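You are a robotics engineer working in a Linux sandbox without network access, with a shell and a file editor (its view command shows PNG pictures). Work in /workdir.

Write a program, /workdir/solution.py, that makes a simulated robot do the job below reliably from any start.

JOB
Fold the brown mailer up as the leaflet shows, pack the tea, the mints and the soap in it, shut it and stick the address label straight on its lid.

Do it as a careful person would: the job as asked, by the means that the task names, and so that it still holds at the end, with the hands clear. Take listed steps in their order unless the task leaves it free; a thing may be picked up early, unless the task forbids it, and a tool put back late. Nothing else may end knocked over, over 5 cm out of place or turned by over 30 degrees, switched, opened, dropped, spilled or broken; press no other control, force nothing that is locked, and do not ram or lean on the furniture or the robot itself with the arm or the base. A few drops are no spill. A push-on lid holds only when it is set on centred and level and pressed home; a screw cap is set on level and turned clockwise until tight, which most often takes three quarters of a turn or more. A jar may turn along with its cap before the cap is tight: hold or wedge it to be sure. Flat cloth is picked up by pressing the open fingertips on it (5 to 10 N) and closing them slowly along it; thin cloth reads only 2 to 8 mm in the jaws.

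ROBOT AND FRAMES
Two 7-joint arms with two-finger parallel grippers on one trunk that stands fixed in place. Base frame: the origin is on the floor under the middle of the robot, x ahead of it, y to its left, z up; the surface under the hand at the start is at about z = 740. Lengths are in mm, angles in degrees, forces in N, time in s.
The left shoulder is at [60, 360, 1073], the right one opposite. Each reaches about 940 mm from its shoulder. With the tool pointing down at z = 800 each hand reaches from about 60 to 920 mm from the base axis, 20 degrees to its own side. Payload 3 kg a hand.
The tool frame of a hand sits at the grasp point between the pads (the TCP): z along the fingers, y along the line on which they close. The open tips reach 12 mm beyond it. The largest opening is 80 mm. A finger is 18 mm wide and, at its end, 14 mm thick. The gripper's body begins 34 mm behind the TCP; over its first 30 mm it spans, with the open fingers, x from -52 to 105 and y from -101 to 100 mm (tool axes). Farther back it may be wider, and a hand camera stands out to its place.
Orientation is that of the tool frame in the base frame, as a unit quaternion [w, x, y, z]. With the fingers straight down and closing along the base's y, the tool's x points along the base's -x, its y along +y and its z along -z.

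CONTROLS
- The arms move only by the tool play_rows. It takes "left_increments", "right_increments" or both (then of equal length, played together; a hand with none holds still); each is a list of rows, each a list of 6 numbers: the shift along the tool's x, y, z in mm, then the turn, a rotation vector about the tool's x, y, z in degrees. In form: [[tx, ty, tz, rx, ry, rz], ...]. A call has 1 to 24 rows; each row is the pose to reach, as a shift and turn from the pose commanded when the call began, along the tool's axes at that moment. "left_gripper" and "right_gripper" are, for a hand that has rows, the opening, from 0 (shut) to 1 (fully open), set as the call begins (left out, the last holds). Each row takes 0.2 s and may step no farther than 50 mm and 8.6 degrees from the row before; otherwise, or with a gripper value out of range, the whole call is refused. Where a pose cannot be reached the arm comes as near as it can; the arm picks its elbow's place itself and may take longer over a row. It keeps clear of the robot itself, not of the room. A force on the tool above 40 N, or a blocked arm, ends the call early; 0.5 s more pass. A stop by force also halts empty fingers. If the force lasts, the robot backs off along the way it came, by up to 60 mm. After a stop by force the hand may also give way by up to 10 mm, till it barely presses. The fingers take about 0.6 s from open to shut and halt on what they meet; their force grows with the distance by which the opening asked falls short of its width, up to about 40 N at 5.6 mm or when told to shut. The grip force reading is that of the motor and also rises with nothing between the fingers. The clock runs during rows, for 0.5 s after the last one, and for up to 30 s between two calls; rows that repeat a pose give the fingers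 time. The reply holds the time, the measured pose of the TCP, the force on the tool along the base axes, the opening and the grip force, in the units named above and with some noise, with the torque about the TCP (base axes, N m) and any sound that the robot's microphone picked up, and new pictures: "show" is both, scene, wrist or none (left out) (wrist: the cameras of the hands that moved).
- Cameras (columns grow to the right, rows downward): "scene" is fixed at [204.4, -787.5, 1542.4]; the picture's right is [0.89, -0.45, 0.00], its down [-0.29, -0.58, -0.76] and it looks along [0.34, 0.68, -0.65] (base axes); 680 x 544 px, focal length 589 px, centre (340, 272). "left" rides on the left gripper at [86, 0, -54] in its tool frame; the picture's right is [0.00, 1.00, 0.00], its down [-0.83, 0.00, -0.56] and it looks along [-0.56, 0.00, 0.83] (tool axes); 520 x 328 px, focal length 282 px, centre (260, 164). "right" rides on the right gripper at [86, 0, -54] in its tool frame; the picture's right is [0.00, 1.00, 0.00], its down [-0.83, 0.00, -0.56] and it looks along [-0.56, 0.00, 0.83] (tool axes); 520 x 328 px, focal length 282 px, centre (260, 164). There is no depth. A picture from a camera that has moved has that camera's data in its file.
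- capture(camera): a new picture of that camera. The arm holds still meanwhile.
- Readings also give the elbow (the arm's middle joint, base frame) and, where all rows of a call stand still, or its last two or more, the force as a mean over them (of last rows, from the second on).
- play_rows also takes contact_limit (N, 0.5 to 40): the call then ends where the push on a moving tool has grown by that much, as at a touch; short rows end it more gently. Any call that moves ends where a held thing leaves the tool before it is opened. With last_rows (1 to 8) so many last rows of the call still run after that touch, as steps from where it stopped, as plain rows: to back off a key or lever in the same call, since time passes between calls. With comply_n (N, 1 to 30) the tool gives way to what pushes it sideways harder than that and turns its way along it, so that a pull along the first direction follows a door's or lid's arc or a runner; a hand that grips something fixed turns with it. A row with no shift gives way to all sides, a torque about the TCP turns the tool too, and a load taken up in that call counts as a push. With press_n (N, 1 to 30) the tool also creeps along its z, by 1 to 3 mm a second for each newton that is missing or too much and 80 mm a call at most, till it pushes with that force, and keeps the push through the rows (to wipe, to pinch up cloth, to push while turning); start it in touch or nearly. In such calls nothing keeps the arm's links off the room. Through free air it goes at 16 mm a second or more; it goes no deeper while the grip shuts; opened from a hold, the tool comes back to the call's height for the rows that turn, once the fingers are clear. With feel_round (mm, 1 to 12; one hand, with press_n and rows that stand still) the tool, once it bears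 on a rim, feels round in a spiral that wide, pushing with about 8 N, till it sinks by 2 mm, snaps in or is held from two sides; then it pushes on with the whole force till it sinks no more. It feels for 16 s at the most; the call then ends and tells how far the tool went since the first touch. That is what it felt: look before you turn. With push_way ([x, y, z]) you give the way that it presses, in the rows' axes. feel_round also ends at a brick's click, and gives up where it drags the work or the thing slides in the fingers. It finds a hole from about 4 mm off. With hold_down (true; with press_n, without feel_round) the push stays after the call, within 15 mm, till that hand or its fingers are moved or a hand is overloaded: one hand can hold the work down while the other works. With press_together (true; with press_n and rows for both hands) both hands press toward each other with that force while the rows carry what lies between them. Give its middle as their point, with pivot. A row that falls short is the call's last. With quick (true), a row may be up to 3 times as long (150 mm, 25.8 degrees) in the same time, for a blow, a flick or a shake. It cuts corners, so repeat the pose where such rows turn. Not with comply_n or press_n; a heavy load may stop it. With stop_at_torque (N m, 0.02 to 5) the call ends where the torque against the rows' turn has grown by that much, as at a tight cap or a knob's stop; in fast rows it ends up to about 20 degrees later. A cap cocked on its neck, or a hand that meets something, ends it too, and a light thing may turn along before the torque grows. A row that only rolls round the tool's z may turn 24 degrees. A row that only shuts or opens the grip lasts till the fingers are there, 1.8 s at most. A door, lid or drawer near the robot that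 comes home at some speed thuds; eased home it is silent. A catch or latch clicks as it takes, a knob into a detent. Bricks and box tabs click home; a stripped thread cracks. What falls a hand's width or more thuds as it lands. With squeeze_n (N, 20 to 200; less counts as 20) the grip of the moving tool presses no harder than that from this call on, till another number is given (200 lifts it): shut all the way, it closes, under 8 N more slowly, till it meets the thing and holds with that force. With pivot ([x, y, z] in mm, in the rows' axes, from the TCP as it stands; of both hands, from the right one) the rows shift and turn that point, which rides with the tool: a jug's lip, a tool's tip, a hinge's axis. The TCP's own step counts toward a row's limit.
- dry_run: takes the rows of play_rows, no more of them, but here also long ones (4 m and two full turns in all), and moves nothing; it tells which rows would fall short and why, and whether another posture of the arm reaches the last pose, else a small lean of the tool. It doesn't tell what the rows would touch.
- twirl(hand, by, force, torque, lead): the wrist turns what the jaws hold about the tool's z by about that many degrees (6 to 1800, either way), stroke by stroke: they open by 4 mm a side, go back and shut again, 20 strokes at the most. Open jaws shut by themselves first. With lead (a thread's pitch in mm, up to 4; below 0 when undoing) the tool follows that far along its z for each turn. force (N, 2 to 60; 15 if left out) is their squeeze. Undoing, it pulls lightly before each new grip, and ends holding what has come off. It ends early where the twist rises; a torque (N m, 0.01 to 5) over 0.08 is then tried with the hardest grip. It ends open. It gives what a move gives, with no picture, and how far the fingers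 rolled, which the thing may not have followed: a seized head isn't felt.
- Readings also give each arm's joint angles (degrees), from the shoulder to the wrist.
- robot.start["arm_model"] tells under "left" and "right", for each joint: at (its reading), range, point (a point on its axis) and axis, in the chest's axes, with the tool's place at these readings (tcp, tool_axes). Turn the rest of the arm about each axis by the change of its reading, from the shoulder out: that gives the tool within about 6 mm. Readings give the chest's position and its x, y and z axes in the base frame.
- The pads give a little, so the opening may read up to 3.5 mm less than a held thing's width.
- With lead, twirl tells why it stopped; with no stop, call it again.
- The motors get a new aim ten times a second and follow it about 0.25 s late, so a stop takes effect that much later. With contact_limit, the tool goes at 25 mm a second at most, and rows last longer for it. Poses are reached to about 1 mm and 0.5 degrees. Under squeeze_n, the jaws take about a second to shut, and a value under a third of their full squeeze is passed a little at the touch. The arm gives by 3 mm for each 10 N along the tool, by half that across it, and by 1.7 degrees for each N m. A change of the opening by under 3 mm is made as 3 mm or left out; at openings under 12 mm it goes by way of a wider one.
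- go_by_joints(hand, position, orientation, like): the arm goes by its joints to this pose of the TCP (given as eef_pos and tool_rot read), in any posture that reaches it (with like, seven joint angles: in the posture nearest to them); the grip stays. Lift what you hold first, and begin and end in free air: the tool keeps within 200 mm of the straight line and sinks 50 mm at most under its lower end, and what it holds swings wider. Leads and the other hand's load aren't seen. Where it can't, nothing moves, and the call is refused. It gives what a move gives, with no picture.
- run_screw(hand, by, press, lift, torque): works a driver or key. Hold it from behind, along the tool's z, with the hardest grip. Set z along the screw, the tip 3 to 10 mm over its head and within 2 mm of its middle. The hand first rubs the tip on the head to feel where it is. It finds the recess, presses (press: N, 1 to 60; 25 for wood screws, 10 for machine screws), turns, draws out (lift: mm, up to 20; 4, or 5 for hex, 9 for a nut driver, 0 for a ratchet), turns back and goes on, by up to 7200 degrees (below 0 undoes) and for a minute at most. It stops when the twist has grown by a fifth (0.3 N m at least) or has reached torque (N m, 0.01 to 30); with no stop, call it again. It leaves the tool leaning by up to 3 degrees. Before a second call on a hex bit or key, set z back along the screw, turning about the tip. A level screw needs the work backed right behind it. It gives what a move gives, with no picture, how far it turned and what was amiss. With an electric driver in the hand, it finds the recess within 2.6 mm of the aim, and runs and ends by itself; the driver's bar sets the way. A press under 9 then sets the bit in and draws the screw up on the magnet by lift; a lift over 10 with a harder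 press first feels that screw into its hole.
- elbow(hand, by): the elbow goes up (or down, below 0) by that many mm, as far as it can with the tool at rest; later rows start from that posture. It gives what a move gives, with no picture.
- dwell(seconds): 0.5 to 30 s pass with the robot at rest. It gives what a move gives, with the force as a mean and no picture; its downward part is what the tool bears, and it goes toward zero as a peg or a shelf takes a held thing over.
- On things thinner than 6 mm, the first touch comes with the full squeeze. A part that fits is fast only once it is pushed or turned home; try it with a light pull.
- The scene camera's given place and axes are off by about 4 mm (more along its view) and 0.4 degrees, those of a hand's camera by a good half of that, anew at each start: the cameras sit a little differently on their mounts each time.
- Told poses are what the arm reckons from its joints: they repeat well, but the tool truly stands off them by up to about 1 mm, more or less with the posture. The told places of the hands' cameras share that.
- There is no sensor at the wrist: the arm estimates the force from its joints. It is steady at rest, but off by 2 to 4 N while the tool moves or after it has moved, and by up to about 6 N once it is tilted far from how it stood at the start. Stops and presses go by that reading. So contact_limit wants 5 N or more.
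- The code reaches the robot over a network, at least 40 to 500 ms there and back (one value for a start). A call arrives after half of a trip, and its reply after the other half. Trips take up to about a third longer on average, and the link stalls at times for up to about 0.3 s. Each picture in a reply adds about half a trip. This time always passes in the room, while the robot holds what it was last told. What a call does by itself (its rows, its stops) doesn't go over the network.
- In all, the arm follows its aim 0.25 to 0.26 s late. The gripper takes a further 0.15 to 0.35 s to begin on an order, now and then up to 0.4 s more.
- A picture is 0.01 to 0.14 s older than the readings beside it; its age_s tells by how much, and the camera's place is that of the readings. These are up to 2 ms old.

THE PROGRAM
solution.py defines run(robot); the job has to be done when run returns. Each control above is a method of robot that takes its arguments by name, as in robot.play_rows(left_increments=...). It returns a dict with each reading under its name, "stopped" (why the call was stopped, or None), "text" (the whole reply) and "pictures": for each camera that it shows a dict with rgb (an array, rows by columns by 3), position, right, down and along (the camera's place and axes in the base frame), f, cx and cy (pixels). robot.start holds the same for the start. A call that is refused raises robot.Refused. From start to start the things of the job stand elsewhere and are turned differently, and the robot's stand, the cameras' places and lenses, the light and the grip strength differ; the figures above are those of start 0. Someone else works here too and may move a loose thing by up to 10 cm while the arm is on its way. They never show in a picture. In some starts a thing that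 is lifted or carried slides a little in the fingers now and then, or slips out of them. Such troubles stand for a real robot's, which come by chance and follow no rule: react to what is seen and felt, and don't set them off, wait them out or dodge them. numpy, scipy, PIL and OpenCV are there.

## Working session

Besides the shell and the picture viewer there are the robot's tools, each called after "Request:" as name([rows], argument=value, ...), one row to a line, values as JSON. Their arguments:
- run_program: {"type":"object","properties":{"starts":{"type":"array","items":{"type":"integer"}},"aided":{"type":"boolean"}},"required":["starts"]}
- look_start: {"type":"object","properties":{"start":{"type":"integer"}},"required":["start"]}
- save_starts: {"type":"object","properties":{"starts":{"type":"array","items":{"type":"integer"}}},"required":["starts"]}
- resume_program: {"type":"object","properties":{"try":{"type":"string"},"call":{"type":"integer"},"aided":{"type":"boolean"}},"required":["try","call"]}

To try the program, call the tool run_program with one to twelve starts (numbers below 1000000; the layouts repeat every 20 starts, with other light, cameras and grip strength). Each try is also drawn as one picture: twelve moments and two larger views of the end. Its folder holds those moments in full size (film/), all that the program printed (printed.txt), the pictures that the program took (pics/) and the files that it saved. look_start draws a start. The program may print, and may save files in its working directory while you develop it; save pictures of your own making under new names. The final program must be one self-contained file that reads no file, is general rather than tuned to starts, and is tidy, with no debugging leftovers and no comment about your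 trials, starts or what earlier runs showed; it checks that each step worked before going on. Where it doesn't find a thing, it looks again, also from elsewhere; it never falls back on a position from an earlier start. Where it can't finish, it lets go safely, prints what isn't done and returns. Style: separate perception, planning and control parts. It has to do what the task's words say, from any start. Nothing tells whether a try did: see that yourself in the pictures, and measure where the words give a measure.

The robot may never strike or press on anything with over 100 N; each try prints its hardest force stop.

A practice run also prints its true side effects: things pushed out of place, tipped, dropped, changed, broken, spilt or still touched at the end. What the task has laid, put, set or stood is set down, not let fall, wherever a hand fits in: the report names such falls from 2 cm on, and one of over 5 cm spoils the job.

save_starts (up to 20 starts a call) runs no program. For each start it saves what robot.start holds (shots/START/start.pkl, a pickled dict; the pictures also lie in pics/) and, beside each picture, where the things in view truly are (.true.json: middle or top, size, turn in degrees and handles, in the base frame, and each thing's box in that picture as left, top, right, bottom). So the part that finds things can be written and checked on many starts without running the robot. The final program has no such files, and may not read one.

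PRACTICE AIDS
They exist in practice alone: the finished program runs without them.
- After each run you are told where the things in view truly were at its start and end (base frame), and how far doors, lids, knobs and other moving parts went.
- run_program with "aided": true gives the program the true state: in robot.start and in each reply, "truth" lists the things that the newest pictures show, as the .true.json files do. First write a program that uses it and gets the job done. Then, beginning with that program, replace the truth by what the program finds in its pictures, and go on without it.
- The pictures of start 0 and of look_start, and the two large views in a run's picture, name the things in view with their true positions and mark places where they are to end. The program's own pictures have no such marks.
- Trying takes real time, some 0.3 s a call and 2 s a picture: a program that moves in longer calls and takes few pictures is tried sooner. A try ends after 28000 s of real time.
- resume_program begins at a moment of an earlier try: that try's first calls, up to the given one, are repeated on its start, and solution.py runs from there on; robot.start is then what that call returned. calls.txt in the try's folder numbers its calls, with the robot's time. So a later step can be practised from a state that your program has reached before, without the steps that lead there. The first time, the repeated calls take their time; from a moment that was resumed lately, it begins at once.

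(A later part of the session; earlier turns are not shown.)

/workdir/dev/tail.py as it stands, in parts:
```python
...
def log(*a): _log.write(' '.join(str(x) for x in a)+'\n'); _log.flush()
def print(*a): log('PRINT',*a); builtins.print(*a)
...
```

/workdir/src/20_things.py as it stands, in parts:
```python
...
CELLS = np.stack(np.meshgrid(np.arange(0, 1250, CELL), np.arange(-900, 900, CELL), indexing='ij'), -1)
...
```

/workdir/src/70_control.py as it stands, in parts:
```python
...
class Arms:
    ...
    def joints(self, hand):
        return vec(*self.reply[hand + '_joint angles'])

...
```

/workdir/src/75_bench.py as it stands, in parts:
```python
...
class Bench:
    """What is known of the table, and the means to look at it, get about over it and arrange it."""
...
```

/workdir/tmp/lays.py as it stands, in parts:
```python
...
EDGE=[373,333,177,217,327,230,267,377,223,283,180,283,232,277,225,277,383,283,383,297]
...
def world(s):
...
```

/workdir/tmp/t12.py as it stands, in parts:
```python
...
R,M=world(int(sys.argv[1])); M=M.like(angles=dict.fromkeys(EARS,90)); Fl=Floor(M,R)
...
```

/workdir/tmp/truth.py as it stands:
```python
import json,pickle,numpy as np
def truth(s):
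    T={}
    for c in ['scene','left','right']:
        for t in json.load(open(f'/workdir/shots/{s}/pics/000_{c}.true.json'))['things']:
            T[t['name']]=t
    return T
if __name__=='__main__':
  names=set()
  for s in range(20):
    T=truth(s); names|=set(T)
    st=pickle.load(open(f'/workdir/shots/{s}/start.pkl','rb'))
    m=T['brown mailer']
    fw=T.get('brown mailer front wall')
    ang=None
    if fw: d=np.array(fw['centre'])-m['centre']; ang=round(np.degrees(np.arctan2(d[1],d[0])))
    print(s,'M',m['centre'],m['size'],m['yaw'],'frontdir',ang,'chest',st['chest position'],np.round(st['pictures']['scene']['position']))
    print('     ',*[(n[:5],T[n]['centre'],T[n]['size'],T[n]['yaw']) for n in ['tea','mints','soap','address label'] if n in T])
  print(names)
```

```bash
cd /workdir && cat src/30_perception.py; cat dev/fake2.py; cat dv
```

```text
# ======================================================================================
# Perception
# ======================================================================================

# Colours as (ln red/green, ln blue/green), counted from that of the table in the same picture.
TABLE_CHROMA = vec(-0.25, -0.09)
CHROMAS = {'table': (0, 0), 'card': (0.41, -0.13), 'grey': (0.22, 0.15), 'tea': (-0.42, -0.12),
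           'mints': (-0.28, 0.55), 'soap': (0.68, 0.32)}
# How far a camera may sit from its told place: shift, then turn, in its own axes.
MOUNT_SPREAD = vec(2.5, 2.5, 4, 0.25, 0.25, 0.25)
# The share of a hand camera's rows, from the top, that never shows its own fingers.
FINGER_FREE = 0.73
# Edges are measured in pixels as they would be from this distance, however near the camera is.
FIT_DISTANCE = 450

Fit = namedtuple('Fit', 'thing edges share doubt')


def filled(mask):
    """Each patch of the mask made convex, so that print leaves no holes in it."""
    solid = cv2.medianBlur(mask.astype(np.uint8), 3)
    outlines = cv2.findContours(cv2.morphologyEx(solid, cv2.MORPH_CLOSE, np.ones((5, 5))), cv2.RETR_EXTERNAL, cv2.CHAIN_APPROX_SIMPLE)[0]
    for outline in outlines:
        cv2.fillConvexPoly(solid, cv2.convexHull(outline), 1)
    return solid > 0


class View:
    """One picture, sorted into colours. mounts holds the corrections to the cameras' told places."""

    def __init__(self, camera, picture, mounts):
        self.camera, self.mounts = camera, mounts
        self.told = pose(picture['position'], np.array([picture[axis] for axis in ('right', 'down', 'along')]).T)
        self.focal, self.centre = picture['f'], vec(picture['cx'], picture['cy']) - 0.5
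        rgb = cv2.GaussianBlur(np.asarray(picture['rgb'], np.float32), (0, 0), 0.7) + 2
        self.shape = rgb.shape[:2]
        chroma = np.log(rgb[..., ::2] / rgb[..., 1:2])
        table, level = TABLE_CHROMA, 120
        for reach in (0.14, 0.1, 0.07):
            near = np.linalg.norm(chroma[::3, ::3] - table, axis=-1) < reach
            if near.mean() > 0.02:
                table, level = np.median(chroma[::3, ::3][near], 0), np.median(rgb[::3, ::3, 1][near])
        self.chroma, self.light = chroma - table.astype(np.float32), rgb[..., 1] / np.float32(level)
        nearest = np.argmin([((self.chroma - colour) ** 2).sum(-1) for colour in CHROMAS.values()], 0)
        self.colours = {name: (nearest == i) & (self.light > 0.15) for i, name in enumerate(CHROMAS)}
        grey = nearest == list(CHROMAS).index('grey')
        grey[int(FINGER_FREE * len(grey)):] = False
        self.colours.update(grey=grey & (self.light > 0.75), dark=grey & (self.light < 0.75), white=grey & (self.light > 1.05))
        for name in ITEM_SIZES:
            self.colours[name] = filled(self.colours[name])
            self.colours['table'] &= ~self.colours[name]

    def confine(self, room):
        """Drops the card's colour where it shows the floor or the leaflet's drawings."""
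        points = self.on_level(np.indices(self.shape)[::-1].reshape(2, -1).T, TABLE)
        self.colours['card'] &= ((room.inland(points) > 10) & (room.read(room.leaflet_map, points) > 0)).reshape(self.shape)
        return self

    def frame(self, mount=None):
        mount = self.mounts[self.camera] if mount is None else mount
        return self.told @ pose(mount[:3], rot_vec(mount[3:]))

    def project(self, points, mount=None):
        local = moved(np.linalg.inv(self.frame(mount)), points)
        return self.centre + self.focal * local[..., :2] / np.maximum(local[..., 2:], 1)

    def on_level(self, pixels, height):
        frame = self.frame()
        rays = lifted((pixels - self.centre) / self.focal, 1) @ frame[:3, :3].T
        return frame[:3, 3] + rays * (height - frame[2, 3]) / np.minimum(rays[:, 2:], -1e-3)

    def holds(self, pixels):
        return ((pixels >= 0) & (pixels <= (self.shape[1] - 1, self.shape[0] - 1))).all(-1)

    def read(self, image, pixels):
        """The image at the nearest pixels; 0 outside the picture."""
        inside = self.holds(pixels)
        index = np.where(inside[..., None], pixels + 0.5, 0).astype(int)
        return image[index[..., 1], index[..., 0]] * inside

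    def contrast(self, colour):
        """An image that is about 1 on the colour and 0 on what it is told from."""
        if colour == 'white':
            return self.light
        if colour in ITEM_SIZES:
            return self.colours[colour].astype(np.float32)
        way = np.array(CHROMAS[colour], np.float32)
        return self.chroma @ (way / (way @ way))

    def ground(self, colour):
        """Where the picture shows what a thing of this colour stands out from."""
        if colour == 'white':
            return self.colours['table'] | self.colours['card'] | self.colours['dark']
        return self.colours['table'] | (self.colours['card'] & (colour in ITEM_SIZES))

    def evidence(self, colour):
        return self.colours[colour].astype(np.int8) - self.ground(colour)

    def silhouette(self, thing, colour):
        mask = np.zeros(self.shape, np.uint8)
        for name, frame in thing.frames().items():
            part = thing.parts[name]
            if part.colour == colour:
                low, high = (self.project(moved(frame, lifted(part.outline, z))) for z in (part.low, part.high))
                walls = np.stack([low, np.roll(low, 1, 0), np.roll(high, 1, 0), high], 1)
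                for face in (low, high, *walls):
                    cv2.fillPoly(mask, [np.round(face.clip(-9999, 9999) * 16).astype(np.int32)], 1, shift=4)
        return mask


def best_place(thing, views, around, yaws):
    """Coarse search for the place at which the thing's slabs, with their middle near a point, fall on their own colours."""
    frames, spots = thing.local_frames(), {}
    spacing = math.sqrt(sum(cv2.contourArea(part.outline.astype(np.float32)) for part in thing.parts.values()) / 250)
    for name, part in thing.parts.items():
        axes = [np.arange(low + (high - low) % spacing / 2, high, spacing) for low, high in zip(part.outline.min(0), part.outline.max(0))]
        inner = [p for p in itertools.product(*axes) if cv2.pointPolygonTest(part.outline.astype(np.float32), p, False) > 0]
        heights = np.resize((part.high, part.low), len(inner))
        spots.setdefault(part.colour, []).extend(moved(frames[name], np.c_[np.reshape(inner, (-1, 2)), heights]))
    middle = np.vstack(list(spots.values())).mean(0) * (1, 1, 0)
    evidence = [(view, spots[colour] - middle, view.evidence(colour)) for view in views for colour in spots]
    steps = np.linspace(-1, 1, 9)
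    centre, reach, turn = around[:2], 3.5 * spacing, yaws[1] - yaws[0]
    for _ in range(3):
        shifts = lifted(centre + reach * np.array(list(itertools.product(steps, steps))), TABLE)
        scores = np.array([sum(view.read(image, view.project(shifts[:, None] + points @ rot_z(yaw).T)).sum(1)
                               for view, points, image in evidence) for yaw in yaws])
        row, column = np.unravel_index(scores.argmax(), scores.shape)
        centre, yaw = shifts[column, :2], yaws[row]
        reach, yaws, turn = reach / 2.5, yaw + turn * steps, turn / 2.5
    return vec(*centre - (rot_z(yaw) @ middle)[:2], wrapped(yaw))


def best_angle(thing, views, hinge):
    """The hinge's angle at which the mailer's silhouette explains the pictures best; in doubt, the one it has."""
    evidence = [view.evidence('card') for view in views]

    def score(angle):
        guess = thing.like(angles={hinge: angle})
        return (sum(int(image[view.silhouette(guess, 'card') > 0].sum()) for view, image in zip(views, evidence))
                - abs(angle - thing.angles.get(hinge, 0)) / 2)
    coarse = max(range(-6, 127, 12), key=score)
    return float(max(range(coarse - 9, coarse + 10, 3), key=score))


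def match_edges(thing, view, colour, reach):
    """Where the picture shows the silhouette's edges: (part, its points, normals, pixels found) for each part."""
    mask, contrast = view.silhouette(thing, colour), view.contrast(colour)
    offsets = np.arange(-reach - 2.5, reach + 2.6, 0.5)
    matches = []
    for name, frame in thing.frames().items():
        part = thing.parts[name]
        if part.colour != colour:
            continue
        flat, direction = along_outline(part.outline, 4)
        low, high = (view.project(moved(frame, lifted(flat, z))) for z in (part.low, part.high))
        tangent = view.project(moved(frame, lifted(flat + direction, part.high))) - high
        zoom = max(1, FIT_DISTANCE / np.linalg.norm(moved(frame, (*flat.mean(0), part.high)) - view.told[:3, 3]))
        normal = zoom * tangent[:, ::-1] * (1, -1) / (np.linalg.norm(tangent, axis=1, keepdims=True) + 1e-9)
        for way in (normal, -normal):
            upper = ((high - low) * way).sum(1) >= 0
            pixel = np.where(upper[:, None], high, low)
            line = pixel[:, None] + offsets[:, None] * way[:, None]
            free = view.holds(line).all(1) & (view.read(mask, pixel + 2 * way) + view.read(mask, pixel + 4 * way) == 0)
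            free &= view.read(mask, pixel - 3 * way) > 0
            if not free.any():
                continue
            line = line[free].astype(np.float32)
            profile = cv2.remap(contrast, line[..., 0], line[..., 1], cv2.INTER_LINEAR)
            own, ground = view.read(view.colours[colour], line), view.read(view.ground(colour), line)
            drop = np.where(own[:, :-10] & ground[:, 10:], profile[:, 3:-7] - profile[:, 7:-3], 0)
            around = drop.argmax(1)[:, None] + np.arange(11)
            window = np.take_along_axis(profile, around, 1)
            inner, outer = window[:, :2].mean(1, keepdims=True), window[:, -2:].mean(1, keepdims=True)
            cover = ((window - outer) / np.maximum(inner - outer, 0.1)).clip(0, 1).sum(1)
            offset = offsets[around[:, 0]] + 0.5 * (cover - 0.5)
            clear = drop.max(1) > 0.2
            wrong = ~clear & (own.all(1) | ground.all(1))
            points = np.c_[flat, np.where(upper, part.high, part.low)][free]
            found = pixel[free] + np.where(clear, offset, np.nan)[:, None] * way[free]
            matches.append((name, points[clear | wrong], way[free][clear | wrong] / zoom ** 2, found[clear | wrong]))
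    return matches


def fit_edges(thing, views, colour, hinges=(), calibrate=False):
    """Refines the thing's place and named hinges, and the cameras' mounts if asked, by its edges.

    edges counts the points of its edges in plain sight, share is the part of them that lie where the result
    has them, and doubt is how far the thing could be off, in mm.
    """
    mounts = views[0].mounts
    cameras = sorted({view.camera for view in views}) if calibrate else []
    own = 3 + len(hinges)
    values = np.r_[thing.place, [thing.angles.get(name, 0) for name in hinges], *[mounts[c] for c in cameras]]
    expected = np.r_[values[:own], np.zeros(6 * len(cameras))]
    spread = np.r_[50, 50, 30, [15] * len(hinges), np.tile(MOUNT_SPREAD, len(cameras))]

    def guess(values):
        return thing.like(values[:3], zip(hinges, values[3:own]))

    def misses(values, matches):
        frames, tried = guess(values).frames(), dict(zip(cameras, values[own:].reshape(-1, 6)))
        return np.concatenate([[]] + [((view.project(moved(frames[name], points), tried.get(view.camera)) - found) * way).sum(1)
                                      for view, (name, points, way, found) in matches])

    for reach, tolerance in ((9, 5), (6, 2.5), (3, 1.2), (2, 0.8), (2, 0.8)):
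        matches = [(view, match) for view in views for match in match_edges(guess(values), view, colour, reach)]
        miss = misses(values, matches)
        seen = ~np.isnan(miss)
        slopes = np.array([misses(values + step, matches) - miss for step in 0.01 * np.eye(len(values))]).T[seen] / 0.01
        change = np.zeros(len(values))
        for _ in range(4):
            weight = 0.25 / (1 + ((miss[seen] + slopes @ change) / tolerance) ** 2) ** 2
            information = slopes.T * weight @ slopes + np.diag(spread ** -2.0)
            change = -np.linalg.solve(information, slopes.T * weight @ miss[seen] + (values - expected) / spread ** 2)
        values = values + change
        mounts.update(zip(cameras, values[own:].reshape(-1, 6)))
    size = np.ptp(thing.outline_points()[:, :2], axis=0).max() / 2
    doubt = np.sqrt(np.diag(np.linalg.inv(information))[:3]) * (1, 1, math.radians(size))
    return Fit(guess(values), len(miss), np.sum(abs(miss) < 1.5) / max(len(miss), 20), doubt.max())


def from_above_map(views, images, height):
    """The sum of the views' images, laid over CELLS on a level above the table."""
    points = lifted(CELLS.reshape(-1, 2), TABLE + height)
    return sum(view.read(image, view.project(points)).astype(int) for view, image in zip(views, images)).reshape(CELLS.shape[:2])


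def patches(mask, least_area):
    """The cells of each solid patch in a mask over CELLS, the largest first."""
    mask = cv2.morphologyEx(mask.astype(np.uint8), cv2.MORPH_CLOSE, np.ones((3, 3)))
    count, labels, stats, _ = cv2.connectedComponentsWithStats(cv2.morphologyEx(mask, cv2.MORPH_OPEN, np.ones((3, 3))))
    areas = stats[:, cv2.CC_STAT_AREA] * CELL ** 2
    return [labels == i for i in sorted(range(1, count), key=lambda i: -areas[i]) if areas[i] > least_area]


def hull_of(masks):
    hull = np.zeros(CELLS.shape[:2], np.uint8)
    if masks:
        cv2.fillConvexPoly(hull, cv2.convexHull(np.argwhere(np.any(masks, 0))[:, ::-1].astype(np.int32)), 1)
    return hull > 0


def read_room(views):
    """The table is what shows its colour; the leaflet is the largest pale patch that hides it from every view."""
    bare, pale = (from_above_map(views, [view.colours[colour] for view in views], 0) > 0 for colour in ('table', 'grey'))
    table = hull_of(patches(bare, 10000))
    return Room(table, hull_of(patches(pale & table & ~bare, 10000)[:1]))


def trusted(fit):
    return fit is not None and fit.share > 0.6 and fit.doubt < 2


def search(thing, views, colour, room, yaws=np.arange(-180, 180, 10)):
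    """Looks for the thing all over the table; gives the best fit, or None."""
    frames = thing.local_frames()
    height = np.mean([moved(frames[name], (*part.outline.mean(0), part.high))[2]
                      for name, part in thing.parts.items() if part.colour == colour])
    votes = from_above_map(views, [view.evidence(colour) for view in views], height)
    fits = [fit_edges(thing.like(best_place(thing, views, CELLS[patch].mean(0), yaws)), views, colour)
            for patch in patches((votes > 0) & (room.inland_map > -30) & (room.leaflet_map > 20), 800)[:2]]
    return max(fits, key=lambda fit: fit.share, default=None)


def refound(thing, views, colour, room):
    """The thing where it was, else wherever it now is; None if the views don't show it."""
    fit = fit_edges(thing, views, colour) if thing.place is not None else None
    fit = fit if trusted(fit) else search(thing, views, colour, room)
    return fit.thing if trusted(fit) else None


def read_hinges(mailer, views, hinges):
    for _ in range(2):
        for hinge in hinges:
            mailer = mailer.like(angles={hinge: best_angle(mailer, views, hinge)})
        mailer = fit_edges(mailer, views, 'card').thing
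    return fit_edges(mailer, views, 'card', hinges)


def read_mailer(shapes, views, room, hinges):
    """The mailer in whichever of the shapes fits best, with the named hinges measured; None if none fits."""
    fits = [read_hinges(shape, views, hinges) for shape in shapes]
    if max(fit.share for fit in fits) < 0.85:
        found = [search(shape, views, 'card', room, shape.place[2] + np.arange(-60, 61, 10)) for shape in shapes]
        fits += [read_hinges(fit.thing, views, hinges) for fit in found if fit]
    best = max(fits, key=lambda fit: fit.share)
    return best.thing if trusted(best) else None


def lies_inside(name, mailer, views):
    """Whether the item's colour shows on a level within the open box."""
    points = moved(mailer.frame, lifted(np.mgrid[-92:93:4, -56:57:4].reshape(2, -1).T, CARD + ITEM_SIZES[name][2]))
    return max(view.read(view.colours[name], view.project(points)).sum() for view in views) * 16 > 600


def label_shows(label, views):
    """Whether one of the views shows the label where it is thought to be."""
    part = label.parts['label']
    points = moved(label.frame, lifted(part.outline.mean(0) + np.mgrid[-26:27:4, -36:37:4].reshape(2, -1).T, part.high))
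    return max(view.read(view.colours['white'], view.project(points)).mean() for view in views) > 0.4


class Eyes:
    def __init__(self, robot):
        self.robot = robot
        self.mounts = {hand: np.zeros(6) for hand in HANDS}

    def view(self, hand):
        return View(hand, self.robot.capture(camera=hand)['pictures'][hand], self.mounts)
"""Offline dry run of the job with perfect beliefs: finds planning failures and code errors."""
import sys,time,os; sys.path+=['/workdir','/workdir/tmp']; os.chdir('/workdir/tmp')
import solution as S
from solution import *
from lays import world
import pickle
class Fake:
    class Refused(Exception): pass
    def __init__(s,start):
        st=pickle.load(open(f'/workdir/shots/{start}/start.pkl','rb')); s.j={h:np.array(st[h+'_joint angles']) for h in HANDS}; s.w=dict.fromkeys(HANDS,80); s.start=s.reply(); s.hold=3; s.rows=0
    def reply(s,text=''):
        r={'stopped':None,'text':text,'time':0,'pictures':{}}
        for h in HANDS:
            F=tool_pose(h,s.j[h]); x,y,z,w=Rotation.from_matrix(F[:3,:3]).as_quat()
            r.update({h+'_eef_pos':F[:3,3].round(2).tolist(),h+'_tool_rot':[w,x,y,z],h+'_wrist_force':[0,0,0],h+'_grip_width':s.w[h],h+'_grip_force':0,h+'_joint angles':s.j[h].round(2).tolist()})
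        return r
    def go_by_joints(s,hand,position,orientation,like): s.j[hand]=np.array(like); return s.reply()
    def play_rows(s,**a):
        h='left' if 'left_increments' in a else 'right'; F0=tool_pose(h,s.j[h]); text=''
        if h+'_gripper' in a:
            s.w[h]=a[h+'_gripper']*80
            if s.w[h]==0:
                names=[f.f_code.co_name for f in (sys._getframe(i) for i in range(1,9))]; s.w[h]=45 if 'pick' in names else 9 if 'set_upright' in names else 3
                pass
        if 'click_tabs' in [sys._getframe(i).f_code.co_name for i in range(1,9)]: text='heard: click, click'
        for row in a[h+'_increments']:
            j=followed(s.j[h][None],as_right(h,F0@pose(row[:3],rot_vec(row[3:])))[None])[0]
            if ((j<JOINT_LOW)|(j>JOINT_HIGH)).any(): text='out of reach %s'%j.round(); break
            s.j[h]=j; s.rows+=1
            g=(ball_gaps(arm_balls('left',s.j['left']),arm_balls('right',s.j['right']))+15*np.outer(ON_HAND,ON_HAND)).min()
            if g<0: S.log('   GAP %.0f'%g,[sys._getframe(i).f_code.co_name+str(sys._getframe(i).f_lineno) for i in range(4,7)])
        return s.reply(text)
def trial(start):
    R,M=world(start); f=Fake(start)
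    def survey(b): b.room,b.mailer=R,M
    Bench.survey=survey; Bench.views=lambda b,*h:[]; Bench.confirm=lambda b,h:None
    S.read_mailer=lambda shapes,*a:shapes[0]; S.refound=lambda t,*a:t; S.save_state=0; S.best_angle=lambda *a:23; S.lies_inside=lambda *a:sys._getframe(1).f_code.co_name=='pack_item'
    S.fit_edges=lambda m,*a:Fit(m,99,1,0.5); S.label_shows=lambda l,v:'feeder' not in l.parts
    if os.path.exists('/workdir/dev/fakex.py'): exec(open('/workdir/dev/fakex.py').read())
    S._log=sys.stdout; S.save_state=lambda *a:None; S.compare=lambda *a:None; S.builtins=type('B',(),{'print':lambda *a:None})
    S.run(f)
trial(int(sys.argv[1]))
#!/usr/bin/env python
# dv [RUN CALL] [stop=STEP] [x=FILE]: builds solution.py with the dev tail
import sys,glob,pickle,zlib,base64,os
os.chdir('/workdir'); a=[x for x in sys.argv[1:] if '=' not in x]; o=dict(x.split('=') for x in sys.argv[1:] if '=' in x)
tail=open('dev/tail.py').read()
if a:
    f=open(glob.glob(f'runs/{a[0]}*')[0]+'/states.pkl','rb')
    while (d:=pickle.load(f))['n']!=int(a[1]): pass
    tail=tail.replace('STATE=None','STATE=%r'%base64.b64encode(zlib.compress(pickle.dumps(d))).decode())
if 'stop' in o: tail=tail.replace('STOP=None','STOP=%r'%o['stop'])
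open('solution.py','w').write('\n\n'.join([open(f).read() for f in sorted(glob.glob('src/*.py'))]+[tail]+([open(o['x']).read()] if 'x' in o else [])))
```

```bash
cd /workdir && for n in 4 11 7 15 8; do echo "--- $n"; grep -v '^ *$' tmp/fk/$n.txt | cut -c1-170 | tail -9; done; for n in 5 12 13 15 16; do echo "--- $n"; grep -B3 -E 'no clear|no place|reach|GAP' tmp/fk/$n.txt | cut -c1-170 | head -12; done; cat dev/tail.py
```

```text
--- 4
PRINT not done: raise the walls
PRINT not done: lock the second side wall
PRINT not done: fold 2 of the wings
PRINT not done: set the box upright
PRINT not done: pack the tea, mints, soap
PRINT not done: shut the lid
PRINT not done: take the label
PRINT not done: stick the label on
END #146 t=0 real=9
--- 11
PRINT not done: raise the walls
PRINT not done: lock the second side wall
PRINT not done: fold 2 of the wings
PRINT not done: set the box upright
PRINT not done: pack the tea, mints, soap
PRINT not done: shut the lid
PRINT not done: take the label
PRINT not done: stick the label on
END #81 t=0 real=1
--- 7
   #307 play_rows out of reach [  74.   87.  -37.   26.  -17.   38. -196.]
PRINT take the label: out of reach [  74.   87.  -37.   26.  -17.   38. -196.]
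== take_label #312 t=0 real=16
  plan 55 lr [500. -60. 150.] merit 17
   #318 play_rows out of reach [  74.   87.  -37.   26.  -17.   38. -196.]
PRINT take the label: out of reach [  74.   87.  -37.   26.  -17.   38. -196.]
PRINT not done: take the label
PRINT not done: stick the label on
END #323 t=0 real=16
--- 15
PRINT shut the lid: out of reach [-106.  -18.  130.  143.   66.   44.  -50.]
== shut_lid #342 t=0 real=15
  plan lid rl [440. 120. 160.] merit 18
   #357 play_rows out of reach [-106.  -18.  130.  143.   66.   44.  -50.]
PRINT shut the lid: out of reach [-106.  -18.  130.  143.   66.   44.  -50.]
PRINT not done: shut the lid
PRINT not done: take the label
PRINT not done: stick the label on
END #367 t=0 real=15
--- 8
== take_label #363 t=0 real=49
PRINT take the label: no place found at which the arms can do the next step
== take_label #363 t=0 real=49
PRINT take the label: no place found at which the arms can do the next step
== take_label #363 t=0 real=50
PRINT take the label: no place found at which the arms can do the next step
PRINT not done: take the label
PRINT not done: stick the label on
END #363 t=0 real=51
--- 5
  picked #82 tea left [479. 287. 126.] None None 45
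  picked #94 mints right [306. 231.  35.] None None 45
  picked #108 soap left [368. 364. -58.] None None 45
PRINT raise the walls: no clear way for the left arm
--- 12
== fold_ear #0 t=0 real=0
  picked #7 mints left [387. 187. 115.] None None 45
PRINT fold 4 of the ears: no clear way for the left arm
--
   #185 play_rows heard: click, click
== fold_wing #193 t=0 real=19
  plan -1 lr [ 260.   60. -120.] merit 17
PRINT fold 2 of the wings: no clear way for the left arm
--- 13
  plan ('ear', 1, 1) lr [ 420.  -60. -110.] merit 17
== raise_walls #90 t=0 real=5
  picked #96 tea left [382. 261. 133.] None None 45
PRINT raise the walls: no clear way for the left arm
--
  plan -1 rl [280.  40. -70.] merit 12
== fold_wing #208 t=0 real=39
  plan 1 rl [280.  40. -70.] merit 11
   GAP -2 ['follow1471', 'fold_wing1868', 'g2102']
   GAP -5 ['follow1471', 'fold_wing1868', 'g2102']
   GAP -7 ['follow1471', 'fold_wing1868', 'g2102']
   GAP -8 ['follow1471', 'fold_wing1868', 'g2102']
--- 15
  plan mints l [440. 120. 160.] merit 25
  picked #264 mints left [410. 459.  76.] None None 45
  plan mints l [440. 120. 160.] merit 25
PRINT pack the mints, soap: no clear way for the left arm
--
  plan soap l [440. 120. 160.] merit 25
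== shut_lid #292 t=0 real=14
  plan lid rl [440. 120. 160.] merit 18
   #307 play_rows out of reach [-106.  -18.  130.  143.   66.   44.  -50.]
PRINT shut the lid: out of reach [-106.  -18.  130.  143.   66.   44.  -50.]
== shut_lid #317 t=0 real=15
  plan lid rl [440. 120. 160.] merit 18
--- 16
  plan ('ear', 1, -1) lr [ 500. -135.  -76.] merit 20
== fold_ear #20 t=0 real=0
  plan ('ear', -1, 1) lr [ 500. -135.  -76.] merit 14
PRINT fold 3 of the ears: no clear way for the left arm
   GAP -13 ['withdraw1419', 'stand_back1539', 'do_job2021']
   GAP -13 ['withdraw1419', 'stand_back1539', 'do_job2021']
   GAP -13 ['withdraw1415', 'stand_back1539', 'do_job2021']
   GAP -13 ['withdraw1415', 'stand_back1539', 'do_job2021']
   GAP -13 ['withdraw1415', 'stand_back1539', 'do_job2021']
   GAP -6 ['withdraw1419', 'stand_back1539', 'do_job2021']
# ---- development wrapper (not part of the final program)
import pickle,base64,zlib,time,traceback,builtins
STATE=None; STOP=None; TRIES=3
_log=open('log.txt','w')
def log(*a): _log.write(' '.join(str(x) for x in a)+'\n'); _log.flush()
def print(*a): log('PRINT',*a); builtins.print(*a)
np.set_printoptions(precision=1,suppress=True,linewidth=200)
TN={'front':'front wall','back':'back wall','lid':'lid','tuck':'tuck flap'}
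for _s,_n in((1,'right'),(-1,'left')):
    TN.update({('ear',_s,-1):_n+' front ear',('ear',_s,1):_n+' back ear',('wall',_s):_n+' outer wall',('rim',_s):_n+' wall top',('lining',_s):_n+' inner wall',('wing',_s):_n+' lid wing'})
class Logged:
    def __init__(s,robot,n=0):
        s.r=robot; s.start=robot.start; s.Refused=robot.Refused; s.n=n; s.T={}; s.take(s.start); s.t=0
    def take(s,r):
        t=r.get('truth') or []
        t=t['things'] if isinstance(t,dict) else t
        for x in t: s.T[x['name'].replace('brown mailer ','')]=dict(x,n=getattr(s,'n',0))
    def changes(s):
        out=[]; old=s.__dict__.setdefault('old',{})
        for k,t in s.T.items():
            if 'now' in t and abs(t['now']-old.get(k,0))>0.25: old[k]=t['now']; out.append('%s=%s'%(''.join(w[0] for w in k.split()),t['now']))
            elif 'now' not in t and 'centre' in t and k not in TN.values() and k!='inside':
                v=[*t['centre'],t.get('yaw',0)]
                if max(abs(a-b) for a,b in zip(v,old.get(k,[0]*4)))>1.5: old[k]=v; out.append('%s@%s'%(k.split()[-1],','.join('%d'%x for x in v)))
        return ' '.join(out)
    def __getattr__(s,name):
        def call(**kw):
            try: r=getattr(s.r,name)(**kw)
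            except s.Refused as e: s.n+=1; log('   #%d REFUSED'%s.n,name,str(e)[:200]); raise
            s.n+=1; s.take(r); s.t=r.get('time',s.t)
            ex=[l for l in r.get('text','').split('\n') if l and not l.startswith(('time','left_','right_','chest','left joints','right joints','stops so far'))]
            if ex and name!='capture': log('   #%d'%s.n,name,' / '.join(ex)[:150])
            if name=='capture':
                c=kw['camera']; p=dict(r['pictures'][c]); p.pop('rgb')
                with open('caps.pkl','ab') as o: pickle.dump((s.n,c,p,r.get('truth')),o)
            else:
                h=kw.get('hand') or ('left' if 'left_increments' in kw else 'right')
                with open('moves.txt','a') as o: o.write(f"{s.n} {name[:4]} {h[0]} rows={len(kw.get(h+'_increments',[]))} p={r[h+'_eef_pos']} F={r[h+'_wrist_force']} w={r[h+'_grip_width']} g={r[h+'_grip_force']} oF={r[OTHER[h]+'_wrist_force']} q={[round(x) for x in r[h+'_joint angles']]} | {s.changes()}\n")
            return r
        return call
def thing_data(t): return t and (t.place,t.angles,t.lies_on)
def thing_from(base,d): return d and base.like(*d) if d and d[0] is not None else base
def save_state(b,n):
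    r=b.room; rep={k:v for k,v in b.arms.reply.items() if k not in('pictures','truth')}
    d=dict(n=n,mailer=thing_data(b.mailer),table=np.packbits(r.inland_map>0),leaflet=np.packbits(r.leaflet_map<0),items={k:thing_data(v) for k,v in r.items.items()},feeder=thing_data(r.feeder),mounts=b.eyes.mounts,reply=rep,aims=b.arms.aims,unsure=b.unsure,
           extra={k:v for k,v in vars(b).items() if isinstance(v,(bool,int,float,str,set))})
    with open('states.pkl','ab') as o: pickle.dump(d,o)
def load_state(d,robot):
    if robot is not None: robot.start=d['reply']
    b=Bench(robot or type('R',(),{'start':d['reply']})); un=lambda k:np.unpackbits(d[k])[:CELLS[...,0].size].reshape(CELLS.shape[:2])>0
    b.room=Room(un('table'),un('leaflet')); b.room.items={k:thing_from(new_item(k),v) for k,v in d['items'].items()}; b.room.feeder=d['feeder'] and thing_from(new_feeder(),d['feeder'])
    b.mailer=thing_from(MAILER,d['mailer']); b.eyes.mounts.update(d['mounts']); b.arms.aims=d['aims']; b.unsure=d['unsure']; vars(b).update(d['extra']); return b
def compare(r,m,tag,keys=None):
    T={k:t for k,t in r.T.items() if t['n']>=r.n-1}; t=T.get('brown mailer'); err=''
    if t: err='err %s yaw %.1f'%(moved(m.frames()['base'],(0,0,MID))-t['centre'],wrapped(m.place[2]-t['yaw']))
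    ab=lambda k:''.join(w[0] for w in TN[k].split())
    A=' '.join('%s=%.0f/%s'%(ab(k),m.angle(k),T[TN[k]].get('now') if TN[k] in T else '?') for k in TN if k in(keys or ()) or (TN[k] in T and abs(T[TN[k]].get('now',0)-m.angle(k))>4))
    log('  #%d %s'%(r.n,tag),m.place,m.lies_on,err,A)
def run(robot):
    d=STATE and pickle.loads(zlib.decompress(base64.b64decode(STATE))); r=Logged(robot,d['n'] if d else 0)
    b=load_state(d,r) if d else Bench(r); G=globals(); t0=time.time()
    def wrap(owner,name,after=None,before=None):
        f=owner[name] if isinstance(owner,dict) else getattr(owner,name)
        def g(*a,**k):
            if before: before(*a,**k)
            x=f(*a,**k)
            if after: after(x,*a,**k)
            return x
        g.__name__=name
        owner.__setitem__(name,g) if isinstance(owner,dict) else setattr(owner,name,g)
    class Stop(BaseException): pass
    for name in('fold_ear','raise_walls','lock_second_side','fold_wing','set_upright','pack_item','shut_lid','take_label','stick_label'):
        def enter(b,name=name):
            save_state(b,r.n); log('== %s #%d t=%.0f real=%.0f'%(name,r.n,r.t,time.time()-t0))
            if name==STOP: raise Stop
        wrap(G,name,before=enter)
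    def fl(x,t,v,c,room):
        if len(v)==1 and c in ITEM_SIZES or c=='white' and x is None: log('   refound #%d'%r.n,c,x and x.place,r.T.get(c,{}).get('centre'),r.T.get(c,{}).get('yaw'))
    wrap(G,'refound',fl)
    wrap(Bench,'survey',lambda x,b:compare(r,b.mailer,'survey'))
    wrap(G,'read_mailer',lambda m,shapes,views,room,hinges:compare(r,m,'look',hinges) if m else log('  #%d look FAILED'%r.n))
    wrap(G,'square_walls',lambda x,b,*a:compare(r,b.mailer,'square',('back','front')))
    wrap(Bench,'prepare',lambda x,b,*a,**k:log('  plan',x[0] if not isinstance(x[0],Plan) else x[0].act.subject,''.join(h.name[0] for h in x[1:]),b.mailer.place,'merit %.0f'%merits.get(id(x[1].post),0)))
    merits={}
    wrap(G,'best_plan',lambda p,*a:p and merits.update({id(p.posts[0]):p.merit}))
    wrap(Bench,'slide',before=lambda b,p:log('  slide #%d'%r.n,p.posts[0].hand,'merit %.0f'%p.merit,b.mailer.place,'->',place_of(b.mailer.frame@p.act.subject[0][-1]@np.linalg.inv(p.act.subject[0][0]))))
    wrap(Bench,'pick',lambda x,b,n,hs:log('  picked #%d'%r.n,n,b.load.hand.name,place_of(b.load.hand.frame),r.T.get(n,{}).get('centre'),r.T.get(n,{}).get('yaw'),b.load.hand.opening))
    try: (G.get('experiment') or do_job)(b)
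    except Stop: pass
    except Exception: log(traceback.format_exc())
    log('END #%d t=%.0f real=%.0f'%(r.n,r.t,time.time()-t0))
    if r.T:
        for h in HANDS: r.capture(camera=h)
        for k in('brown mailer','inside','lid','tuck flap','address label',*ITEM_SIZES):
            t=r.T.get(k)
            if t and t['n']>=r.n-1: log('   ',k,*[t[x] for x in('centre','yaw','tilt','now','foot_top_z') if x in t])
```

```bash
cd /workdir && cat tmp/lays.py; for n in 0 10 6; do echo "--- $n"; grep -v '^ *$' tmp/fk/$n.txt | cut -c1-170 | tail -14; done
```

```text
import sys,time; sys.path+=['/workdir','/workdir/tmp']
from solution import *
from truth import truth
EDGE=[373,333,177,217,327,230,267,377,223,283,180,283,232,277,225,277,383,283,383,297]
FOOT={9:((790,150),(820,-270)),0:((933,85),(877,-333)),1:((830,300),(830,-127)),3:((667,340),(743,-72)),7:((907,67),(923,-352)),11:((843,200),(837,-223)),15:((833,262),(823,-162)),16:((910,0),(893,-420)),17:((823,315),(807,-110)),18:((867,345),(917,-72)),19:((817,295),(877,-120))}
def world(s):
    T=truth(s); leaf=np.zeros(CELLS.shape[:2],np.uint8)
    if s in FOOT: a,b=map(np.array,FOOT[s]); P=np.array([a,b,b+(200,0),a+(200,0)],float)
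    else: t=T['leaflet' if 'leaflet' in T else [k for k in T if 'leaf' in k][0]]; P=moved(frame_of((*t['centre'][:2],t['yaw'])),lifted(centred(t['size'][:2]),0))[:,:2]
    cv2.fillPoly(leaf,[((P-CELLS[0,0])/CELL).round().astype(np.int32)[:,::-1].copy()],1)
    table=(CELLS[...,0]>EDGE[s])&(CELLS[...,0]<EDGE[s]+740)&(CELLS[...,1]<590)&(CELLS[...,1]>-650)
    R=Room(table,leaf>0); pl=lambda t:vec(*t['centre'][:2],t['yaw'])
    lab=pl(T['address label']) if 'address label' in T else vec(360,-290,-90)
    R.feeder=new_feeder().like(place_of(frame_of(lab)@pose((0,42,0))))
    R.items={n:new_item(n).like(pl(T[n])) for n in ITEM_SIZES}
    return R,MAILER.like(pl(T['brown mailer']))
def empty():
    return Room(CELLS[...,0]>150,CELLS[...,0]>1200)
EARSUP=dict.fromkeys(EARS,90)
def sidesup(*S): return {k:v for s in S for k,v in ((('wall',s),90),(('rim',s),80),(('lining',s),99.5))}
CSH=MAILER.like((0,0,0),{**EARSUP,'back':88,'front':88},'back')
BOX=CSH.like(angles=sidesup(-1,1)); WG=BOX.like(angles={('wing',1):90,('wing',-1):90}); UP=WG.like(lies_on='base'); SHUT=UP.like(angles={'lid':90,'tuck':90})
--- 0
  picked #360 soap right [ 437.  246. -169.] None None 45
  picked #371 soap right [ 437.  246. -169.] None None 45
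  picked #382 soap right [ 437.  246. -169.] None None 45
  picked #393 soap right [ 437.  246. -169.] None None 45
  picked #404 soap right [ 437.  246. -169.] None None 45
  picked #415 soap right [ 437.  246. -169.] None None 45
PRINT fold 2 of the wings: no place found at which the arms can do the next step
PRINT not done: fold 2 of the wings
PRINT not done: set the box upright
PRINT not done: pack the tea, mints, soap
PRINT not done: shut the lid
PRINT not done: take the label
PRINT not done: stick the label on
END #421 t=0 real=16
--- 10
  picked #282 soap left [491. 452.  38.] None None 45
  picked #293 soap left [491. 452.  38.] None None 45
  picked #304 soap left [491. 452.  38.] None None 45
PRINT fold 2 of the ears: no place found at which the arms can do the next step
PRINT not done: fold 2 of the ears
PRINT not done: raise the walls
PRINT not done: lock the second side wall
PRINT not done: fold 2 of the wings
PRINT not done: set the box upright
PRINT not done: pack the tea, mints, soap
PRINT not done: shut the lid
PRINT not done: take the label
PRINT not done: stick the label on
END #310 t=0 real=35
--- 6
  picked #327 mints left [533. 468. 145.] None None 45
  picked #338 mints left [533. 468. 145.] None None 45
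  picked #349 mints left [533. 468. 145.] None None 45
  picked #360 mints left [533. 468. 145.] None None 45
PRINT raise the walls: no place found at which the arms can do the next step
PRINT not done: raise the walls
PRINT not done: lock the second side wall
PRINT not done: fold 2 of the wings
PRINT not done: set the box upright
PRINT not done: pack the tea, mints, soap
PRINT not done: shut the lid
PRINT not done: take the label
PRINT not done: stick the label on
END #366 t=0 real=55
```

```bash
cd /workdir && cat tmp/t13.py; cat tmp/truth.py; for n in 4 11; do echo "--- $n"; grep -v '^ *$' tmp/fk/$n.txt | grep -v 'not done' | cut -c1-170 | tail -6; done; python - <<'E'
import sys; sys.path+=['tmp']
from truth import truth
from lays import *
for s in range(20):
    T=truth(s); R,M=world(s)
    print(s,EDGE[s],'mailer',M.place.round(),'feeder',R.feeder.place.round(),'address label' in T,[ (k[0],v.place[:2].round().tolist()) for k,v in R.items.items()], 'leaf x',CELLS[R.leaflet_map<0][:,0].min(), CELLS[R.leaflet_map<0][:,1].min(), CELLS[R.leaflet_map<0][:,1].max())
E
```

```text
exec(open('/workdir/tmp/t12.py').read().split("A=swing_acts()")[0])
A=swing_acts(); c=Counter(); out=C_SHAPE.outline_points(45); out=out[out[:,2]>30]
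for a in A:
  for first in HANDS:
    O=[leg_options(l,h,fr,R,out,20) for l,h in zip(a.legs,[first,OTHER[first]]*2)]
    keys=[k for k in fr if all(k in o for o in O)]
    print(a.subject,first,[len(o) for o in O],len(keys))
    for k in keys:
      for i in range(3):
        best=(-999,)
        for p in O[i][k]:
            for q in O[i+1][k]:
                G=ball_gaps(q.balls[:a.legs[i+1].shared],p.balls[a.legs[i].rest:][:,None]); G=np.where(np.outer(ON_HAND,ON_HAND),999,G)
                if G.min()>best[0]: best=(G.min(),*map(int,np.unravel_index(G.argmin(),G.shape)))
        if best[0]<12: c[(i,*best[1:])]+=1; c[('pair',i)]+=1
print(c.most_common(16)); print([(l.shared,l.rest,len(l.checked)) for l in A[0].legs])
import json,pickle,numpy as np
def truth(s):
    T={}
    for c in ['scene','left','right']:
        for t in json.load(open(f'/workdir/shots/{s}/pics/000_{c}.true.json'))['things']:
            T[t['name']]=t
    return T
if __name__=='__main__':
  names=set()
  for s in range(20):
    T=truth(s); names|=set(T)
    st=pickle.load(open(f'/workdir/shots/{s}/start.pkl','rb'))
    m=T['brown mailer']
    fw=T.get('brown mailer front wall')
    ang=None
    if fw: d=np.array(fw['centre'])-m['centre']; ang=round(np.degrees(np.arctan2(d[1],d[0])))
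    print(s,'M',m['centre'],m['size'],m['yaw'],'frontdir',ang,'chest',st['chest position'],np.round(st['pictures']['scene']['position']))
    print('     ',*[(n[:5],T[n]['centre'],T[n]['size'],T[n]['yaw']) for n in ['tea','mints','soap','address label'] if n in T])
  print(names)
--- 4
  plan ('ear', -1, 1) lr [560. 120. 170.] merit 13
   #136 play_rows out of reach [ 22.  88.  21.  14.   0. 107. -52.]
PRINT fold 1 of the ears: out of reach [ 22.  88.  21.  14.   0. 107. -52.]
   #138 play_rows out of reach [ 20.  80.  20.  27.  -1.  99. -52.]
   #139 play_rows out of reach [ 20.  78.  20.  23.  -1. 105. -51.]
END #146 t=0 real=9
--- 11
  plan ('ear', -1, 1) rl [407.  16. -90.] merit 13
   #71 play_rows out of reach [ 155.   -1. -113.  149.  -55.   22.   92.]
PRINT fold 4 of the ears: out of reach [ 155.   -1. -113.  149.  -55.   22.   92.]
   #73 play_rows out of reach [ 156.   12. -111.  153.  -34.   13.   79.]
   #74 play_rows out of reach [ 155.   10. -110.  153.  -36.   14.   80.]
END #81 t=0 real=1
0 373 mailer [ 570. -114.   62.] feeder [ 777. -434.  -69.] True [('t', [550.0, 219.0]), ('m', [763.0, 155.0]), ('s', [437.0, 246.0])] leaf x 875.0 -335.0 85.0
1 333 mailer [504.  -2. -73.] feeder [ 690. -226.  -85.] True [('t', [626.0, 408.0]), ('m', [659.0, 310.0]), ('s', [435.0, 302.0])] leaf x 830.0 -125.0 300.0
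2 177 mailer [358. -54. -98.] feeder [ 469. -401.  -99.] True [('t', [476.0, 350.0]), ('m', [364.0, 424.0]), ('s', [320.0, 245.0])] leaf x 685.0 -225.0 200.0
3 217 mailer [328.  75. -96.] feeder [ 657. -276.  -91.] True [('t', [454.0, 366.0]), ('m', [534.0, 253.0]), ('s', [303.0, 391.0])] leaf x 665.0 -70.0 340.0
4 327 mailer [ 549.  -10. -137.] feeder [ 503. -305. -110.] True [('t', [660.0, 342.0]), ('m', [424.0, 374.0]), ('s', [526.0, 270.0])] leaf x 855.0 -225.0 195.0
5 230 mailer [470. -62.  27.] feeder [ 598. -343.  -93.] True [('t', [479.0, 287.0]), ('m', [306.0, 231.0]), ('s', [368.0, 364.0])] leaf x 715.0 -240.0 190.0
6 267 mailer [ 440.  175. -117.] feeder [ 645. -131.  -84.] True [('t', [715.0, 427.0]), ('m', [533.0, 468.0]), ('s', [406.0, 450.0])] leaf x 770.0 -155.0 280.0
7 377 mailer [ 577. -140.   -2.] feeder [ 570. -446. -109.] True [('t', [679.0, 250.0]), ('m', [443.0, 245.0]), ('s', [630.0, 344.0])] leaf x 905.0 -350.0 65.0
8 223 mailer [ 438.  134. -173.] feeder [ 402. -290.  -90.] False [('t', [473.0, 412.0]), ('m', [323.0, 460.0]), ('s', [373.0, 314.0])] leaf x 745.0 -90.0 330.0
9 283 mailer [ 424.  -83. -100.] feeder [ 573. -411. -125.] True [('t', [649.0, 225.0]), ('m', [349.0, 289.0]), ('s', [568.0, 356.0])] leaf x 790.0 -270.0 150.0
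10 180 mailer [345.  65. -68.] feeder [ 492. -310.  -69.] True [('t', [357.0, 426.0]), ('m', [606.0, 312.0]), ('s', [491.0, 452.0])] leaf x 660.0 -65.0 380.0
11 283 mailer [407.  16. -90.] feeder [ 528. -310. -120.] True [('t', [563.0, 431.0]), ('m', [336.0, 398.0]), ('s', [454.0, 432.0])] leaf x 835.0 -225.0 200.0
12 232 mailer [325. -59. -81.] feeder [ 538. -369. -124.] True [('t', [580.0, 210.0]), ('m', [387.0, 187.0]), ('s', [434.0, 363.0])] leaf x 695.0 -165.0 285.0
13 277 mailer [ 463. -119.  -90.] feeder [ 574. -361. -101.] True [('t', [382.0, 261.0]), ('m', [550.0, 344.0]), ('s', [492.0, 215.0])] leaf x 770.0 -305.0 125.0
14 225 mailer [410. -25. -49.] feeder [ 615. -374.  -80.] True [('t', [355.0, 259.0]), ('m', [601.0, 302.0]), ('s', [342.0, 359.0])] leaf x 755.0 -295.0 130.0
15 277 mailer [ 521.  103. -137.] feeder [ 521. -398. -110.] True [('t', [514.0, 340.0]), ('m', [410.0, 459.0]), ('s', [419.0, 317.0])] leaf x 825.0 -160.0 260.0
16 383 mailer [ 500. -135.  -76.] feeder [ 726. -453. -110.] True [('t', [522.0, 210.0]), ('m', [629.0, 216.0]), ('s', [462.0, 319.0])] leaf x 895.0 -420.0 0.0
17 283 mailer [ 558.   52. -154.] feeder [ 508. -422. -104.] True [('t', [604.0, 303.0]), ('m', [441.0, 345.0]), ('s', [467.0, 258.0])] leaf x 805.0 -110.0 315.0
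18 383 mailer [ 569.  179. -163.] feeder [ 693. -258.  -81.] True [('t', [631.0, 428.0]), ('m', [520.0, 531.0]), ('s', [524.0, 423.0])] leaf x 865.0 -70.0 345.0
19 297 mailer [ 535.  -46. -116.] feeder [ 541. -410.  -92.] True [('t', [669.0, 298.0]), ('m', [578.0, 339.0]), ('s', [476.0, 239.0])] leaf x 815.0 -120.0 295.0
```

```bash
cd /workdir && ./dv && cat > dev/fakex.py <<'E'
_p=Bench.prepare
def pp(b,*a,**k):
    x=_p(b,*a,**k); b.last=x
    for h in x[1:]: S.log('     post',h.name,h.post.joints.round())
    return x
Bench.prepare=pp
_pr=f.play_rows
def pr(**a):
    r=_pr(**a); h='left' if 'left_increments' in a else 'right'
    S.log('       ',h,len(a[h+'_increments']),np.round(r[h+'_joint angles']),[sys._getframe(i).f_code.co_name+str(sys._getframe(i).f_lineno) for i in range(4,7)]); return r
f.play_rows=pr
E
python dev/fake2.py 11 | head -30 | cut -c1-200;  python dev/fake2.py 4 | grep -B16 -m1 'out of reach' | cut -c1-200
```

```text
== fold_ear #0 t=0 real=0
Traceback (most recent call last):
  File "/workdir/solution.py", line 2124, in run
    try: (G.get('experiment') or do_job)(b)
         ~~~~~~~~~~~~~~~~~~~~~~~~~~~~~~~^^^
  File "/workdir/solution.py", line 2018, in do_job
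    step(bench)
    ~~~~^^^^^^^
  File "/workdir/solution.py", line 2102, in g
    x=f(*a,**k)
  File "/workdir/solution.py", line 1739, in fold_ear
    ear, holder, worker = bench.prepare((ear_acts(*flat), mailer), *[(ear_acts(ear), mailer) for ear in flat],
                          ~~~~~~~~~~~~~^^^^^^^^^^^^^^^^^^^^^^^^^^^^^^^^^^^^^^^^^^^^^^^^^^^^^^^^^^^^^^^^^^^^^^^
  File "/workdir/solution.py", line 2102, in g
    x=f(*a,**k)
  File "<string>", line 3, in pp
NameError: name '_p' is not defined. Did you mean: 'np'?

END #0 t=0 real=0
```

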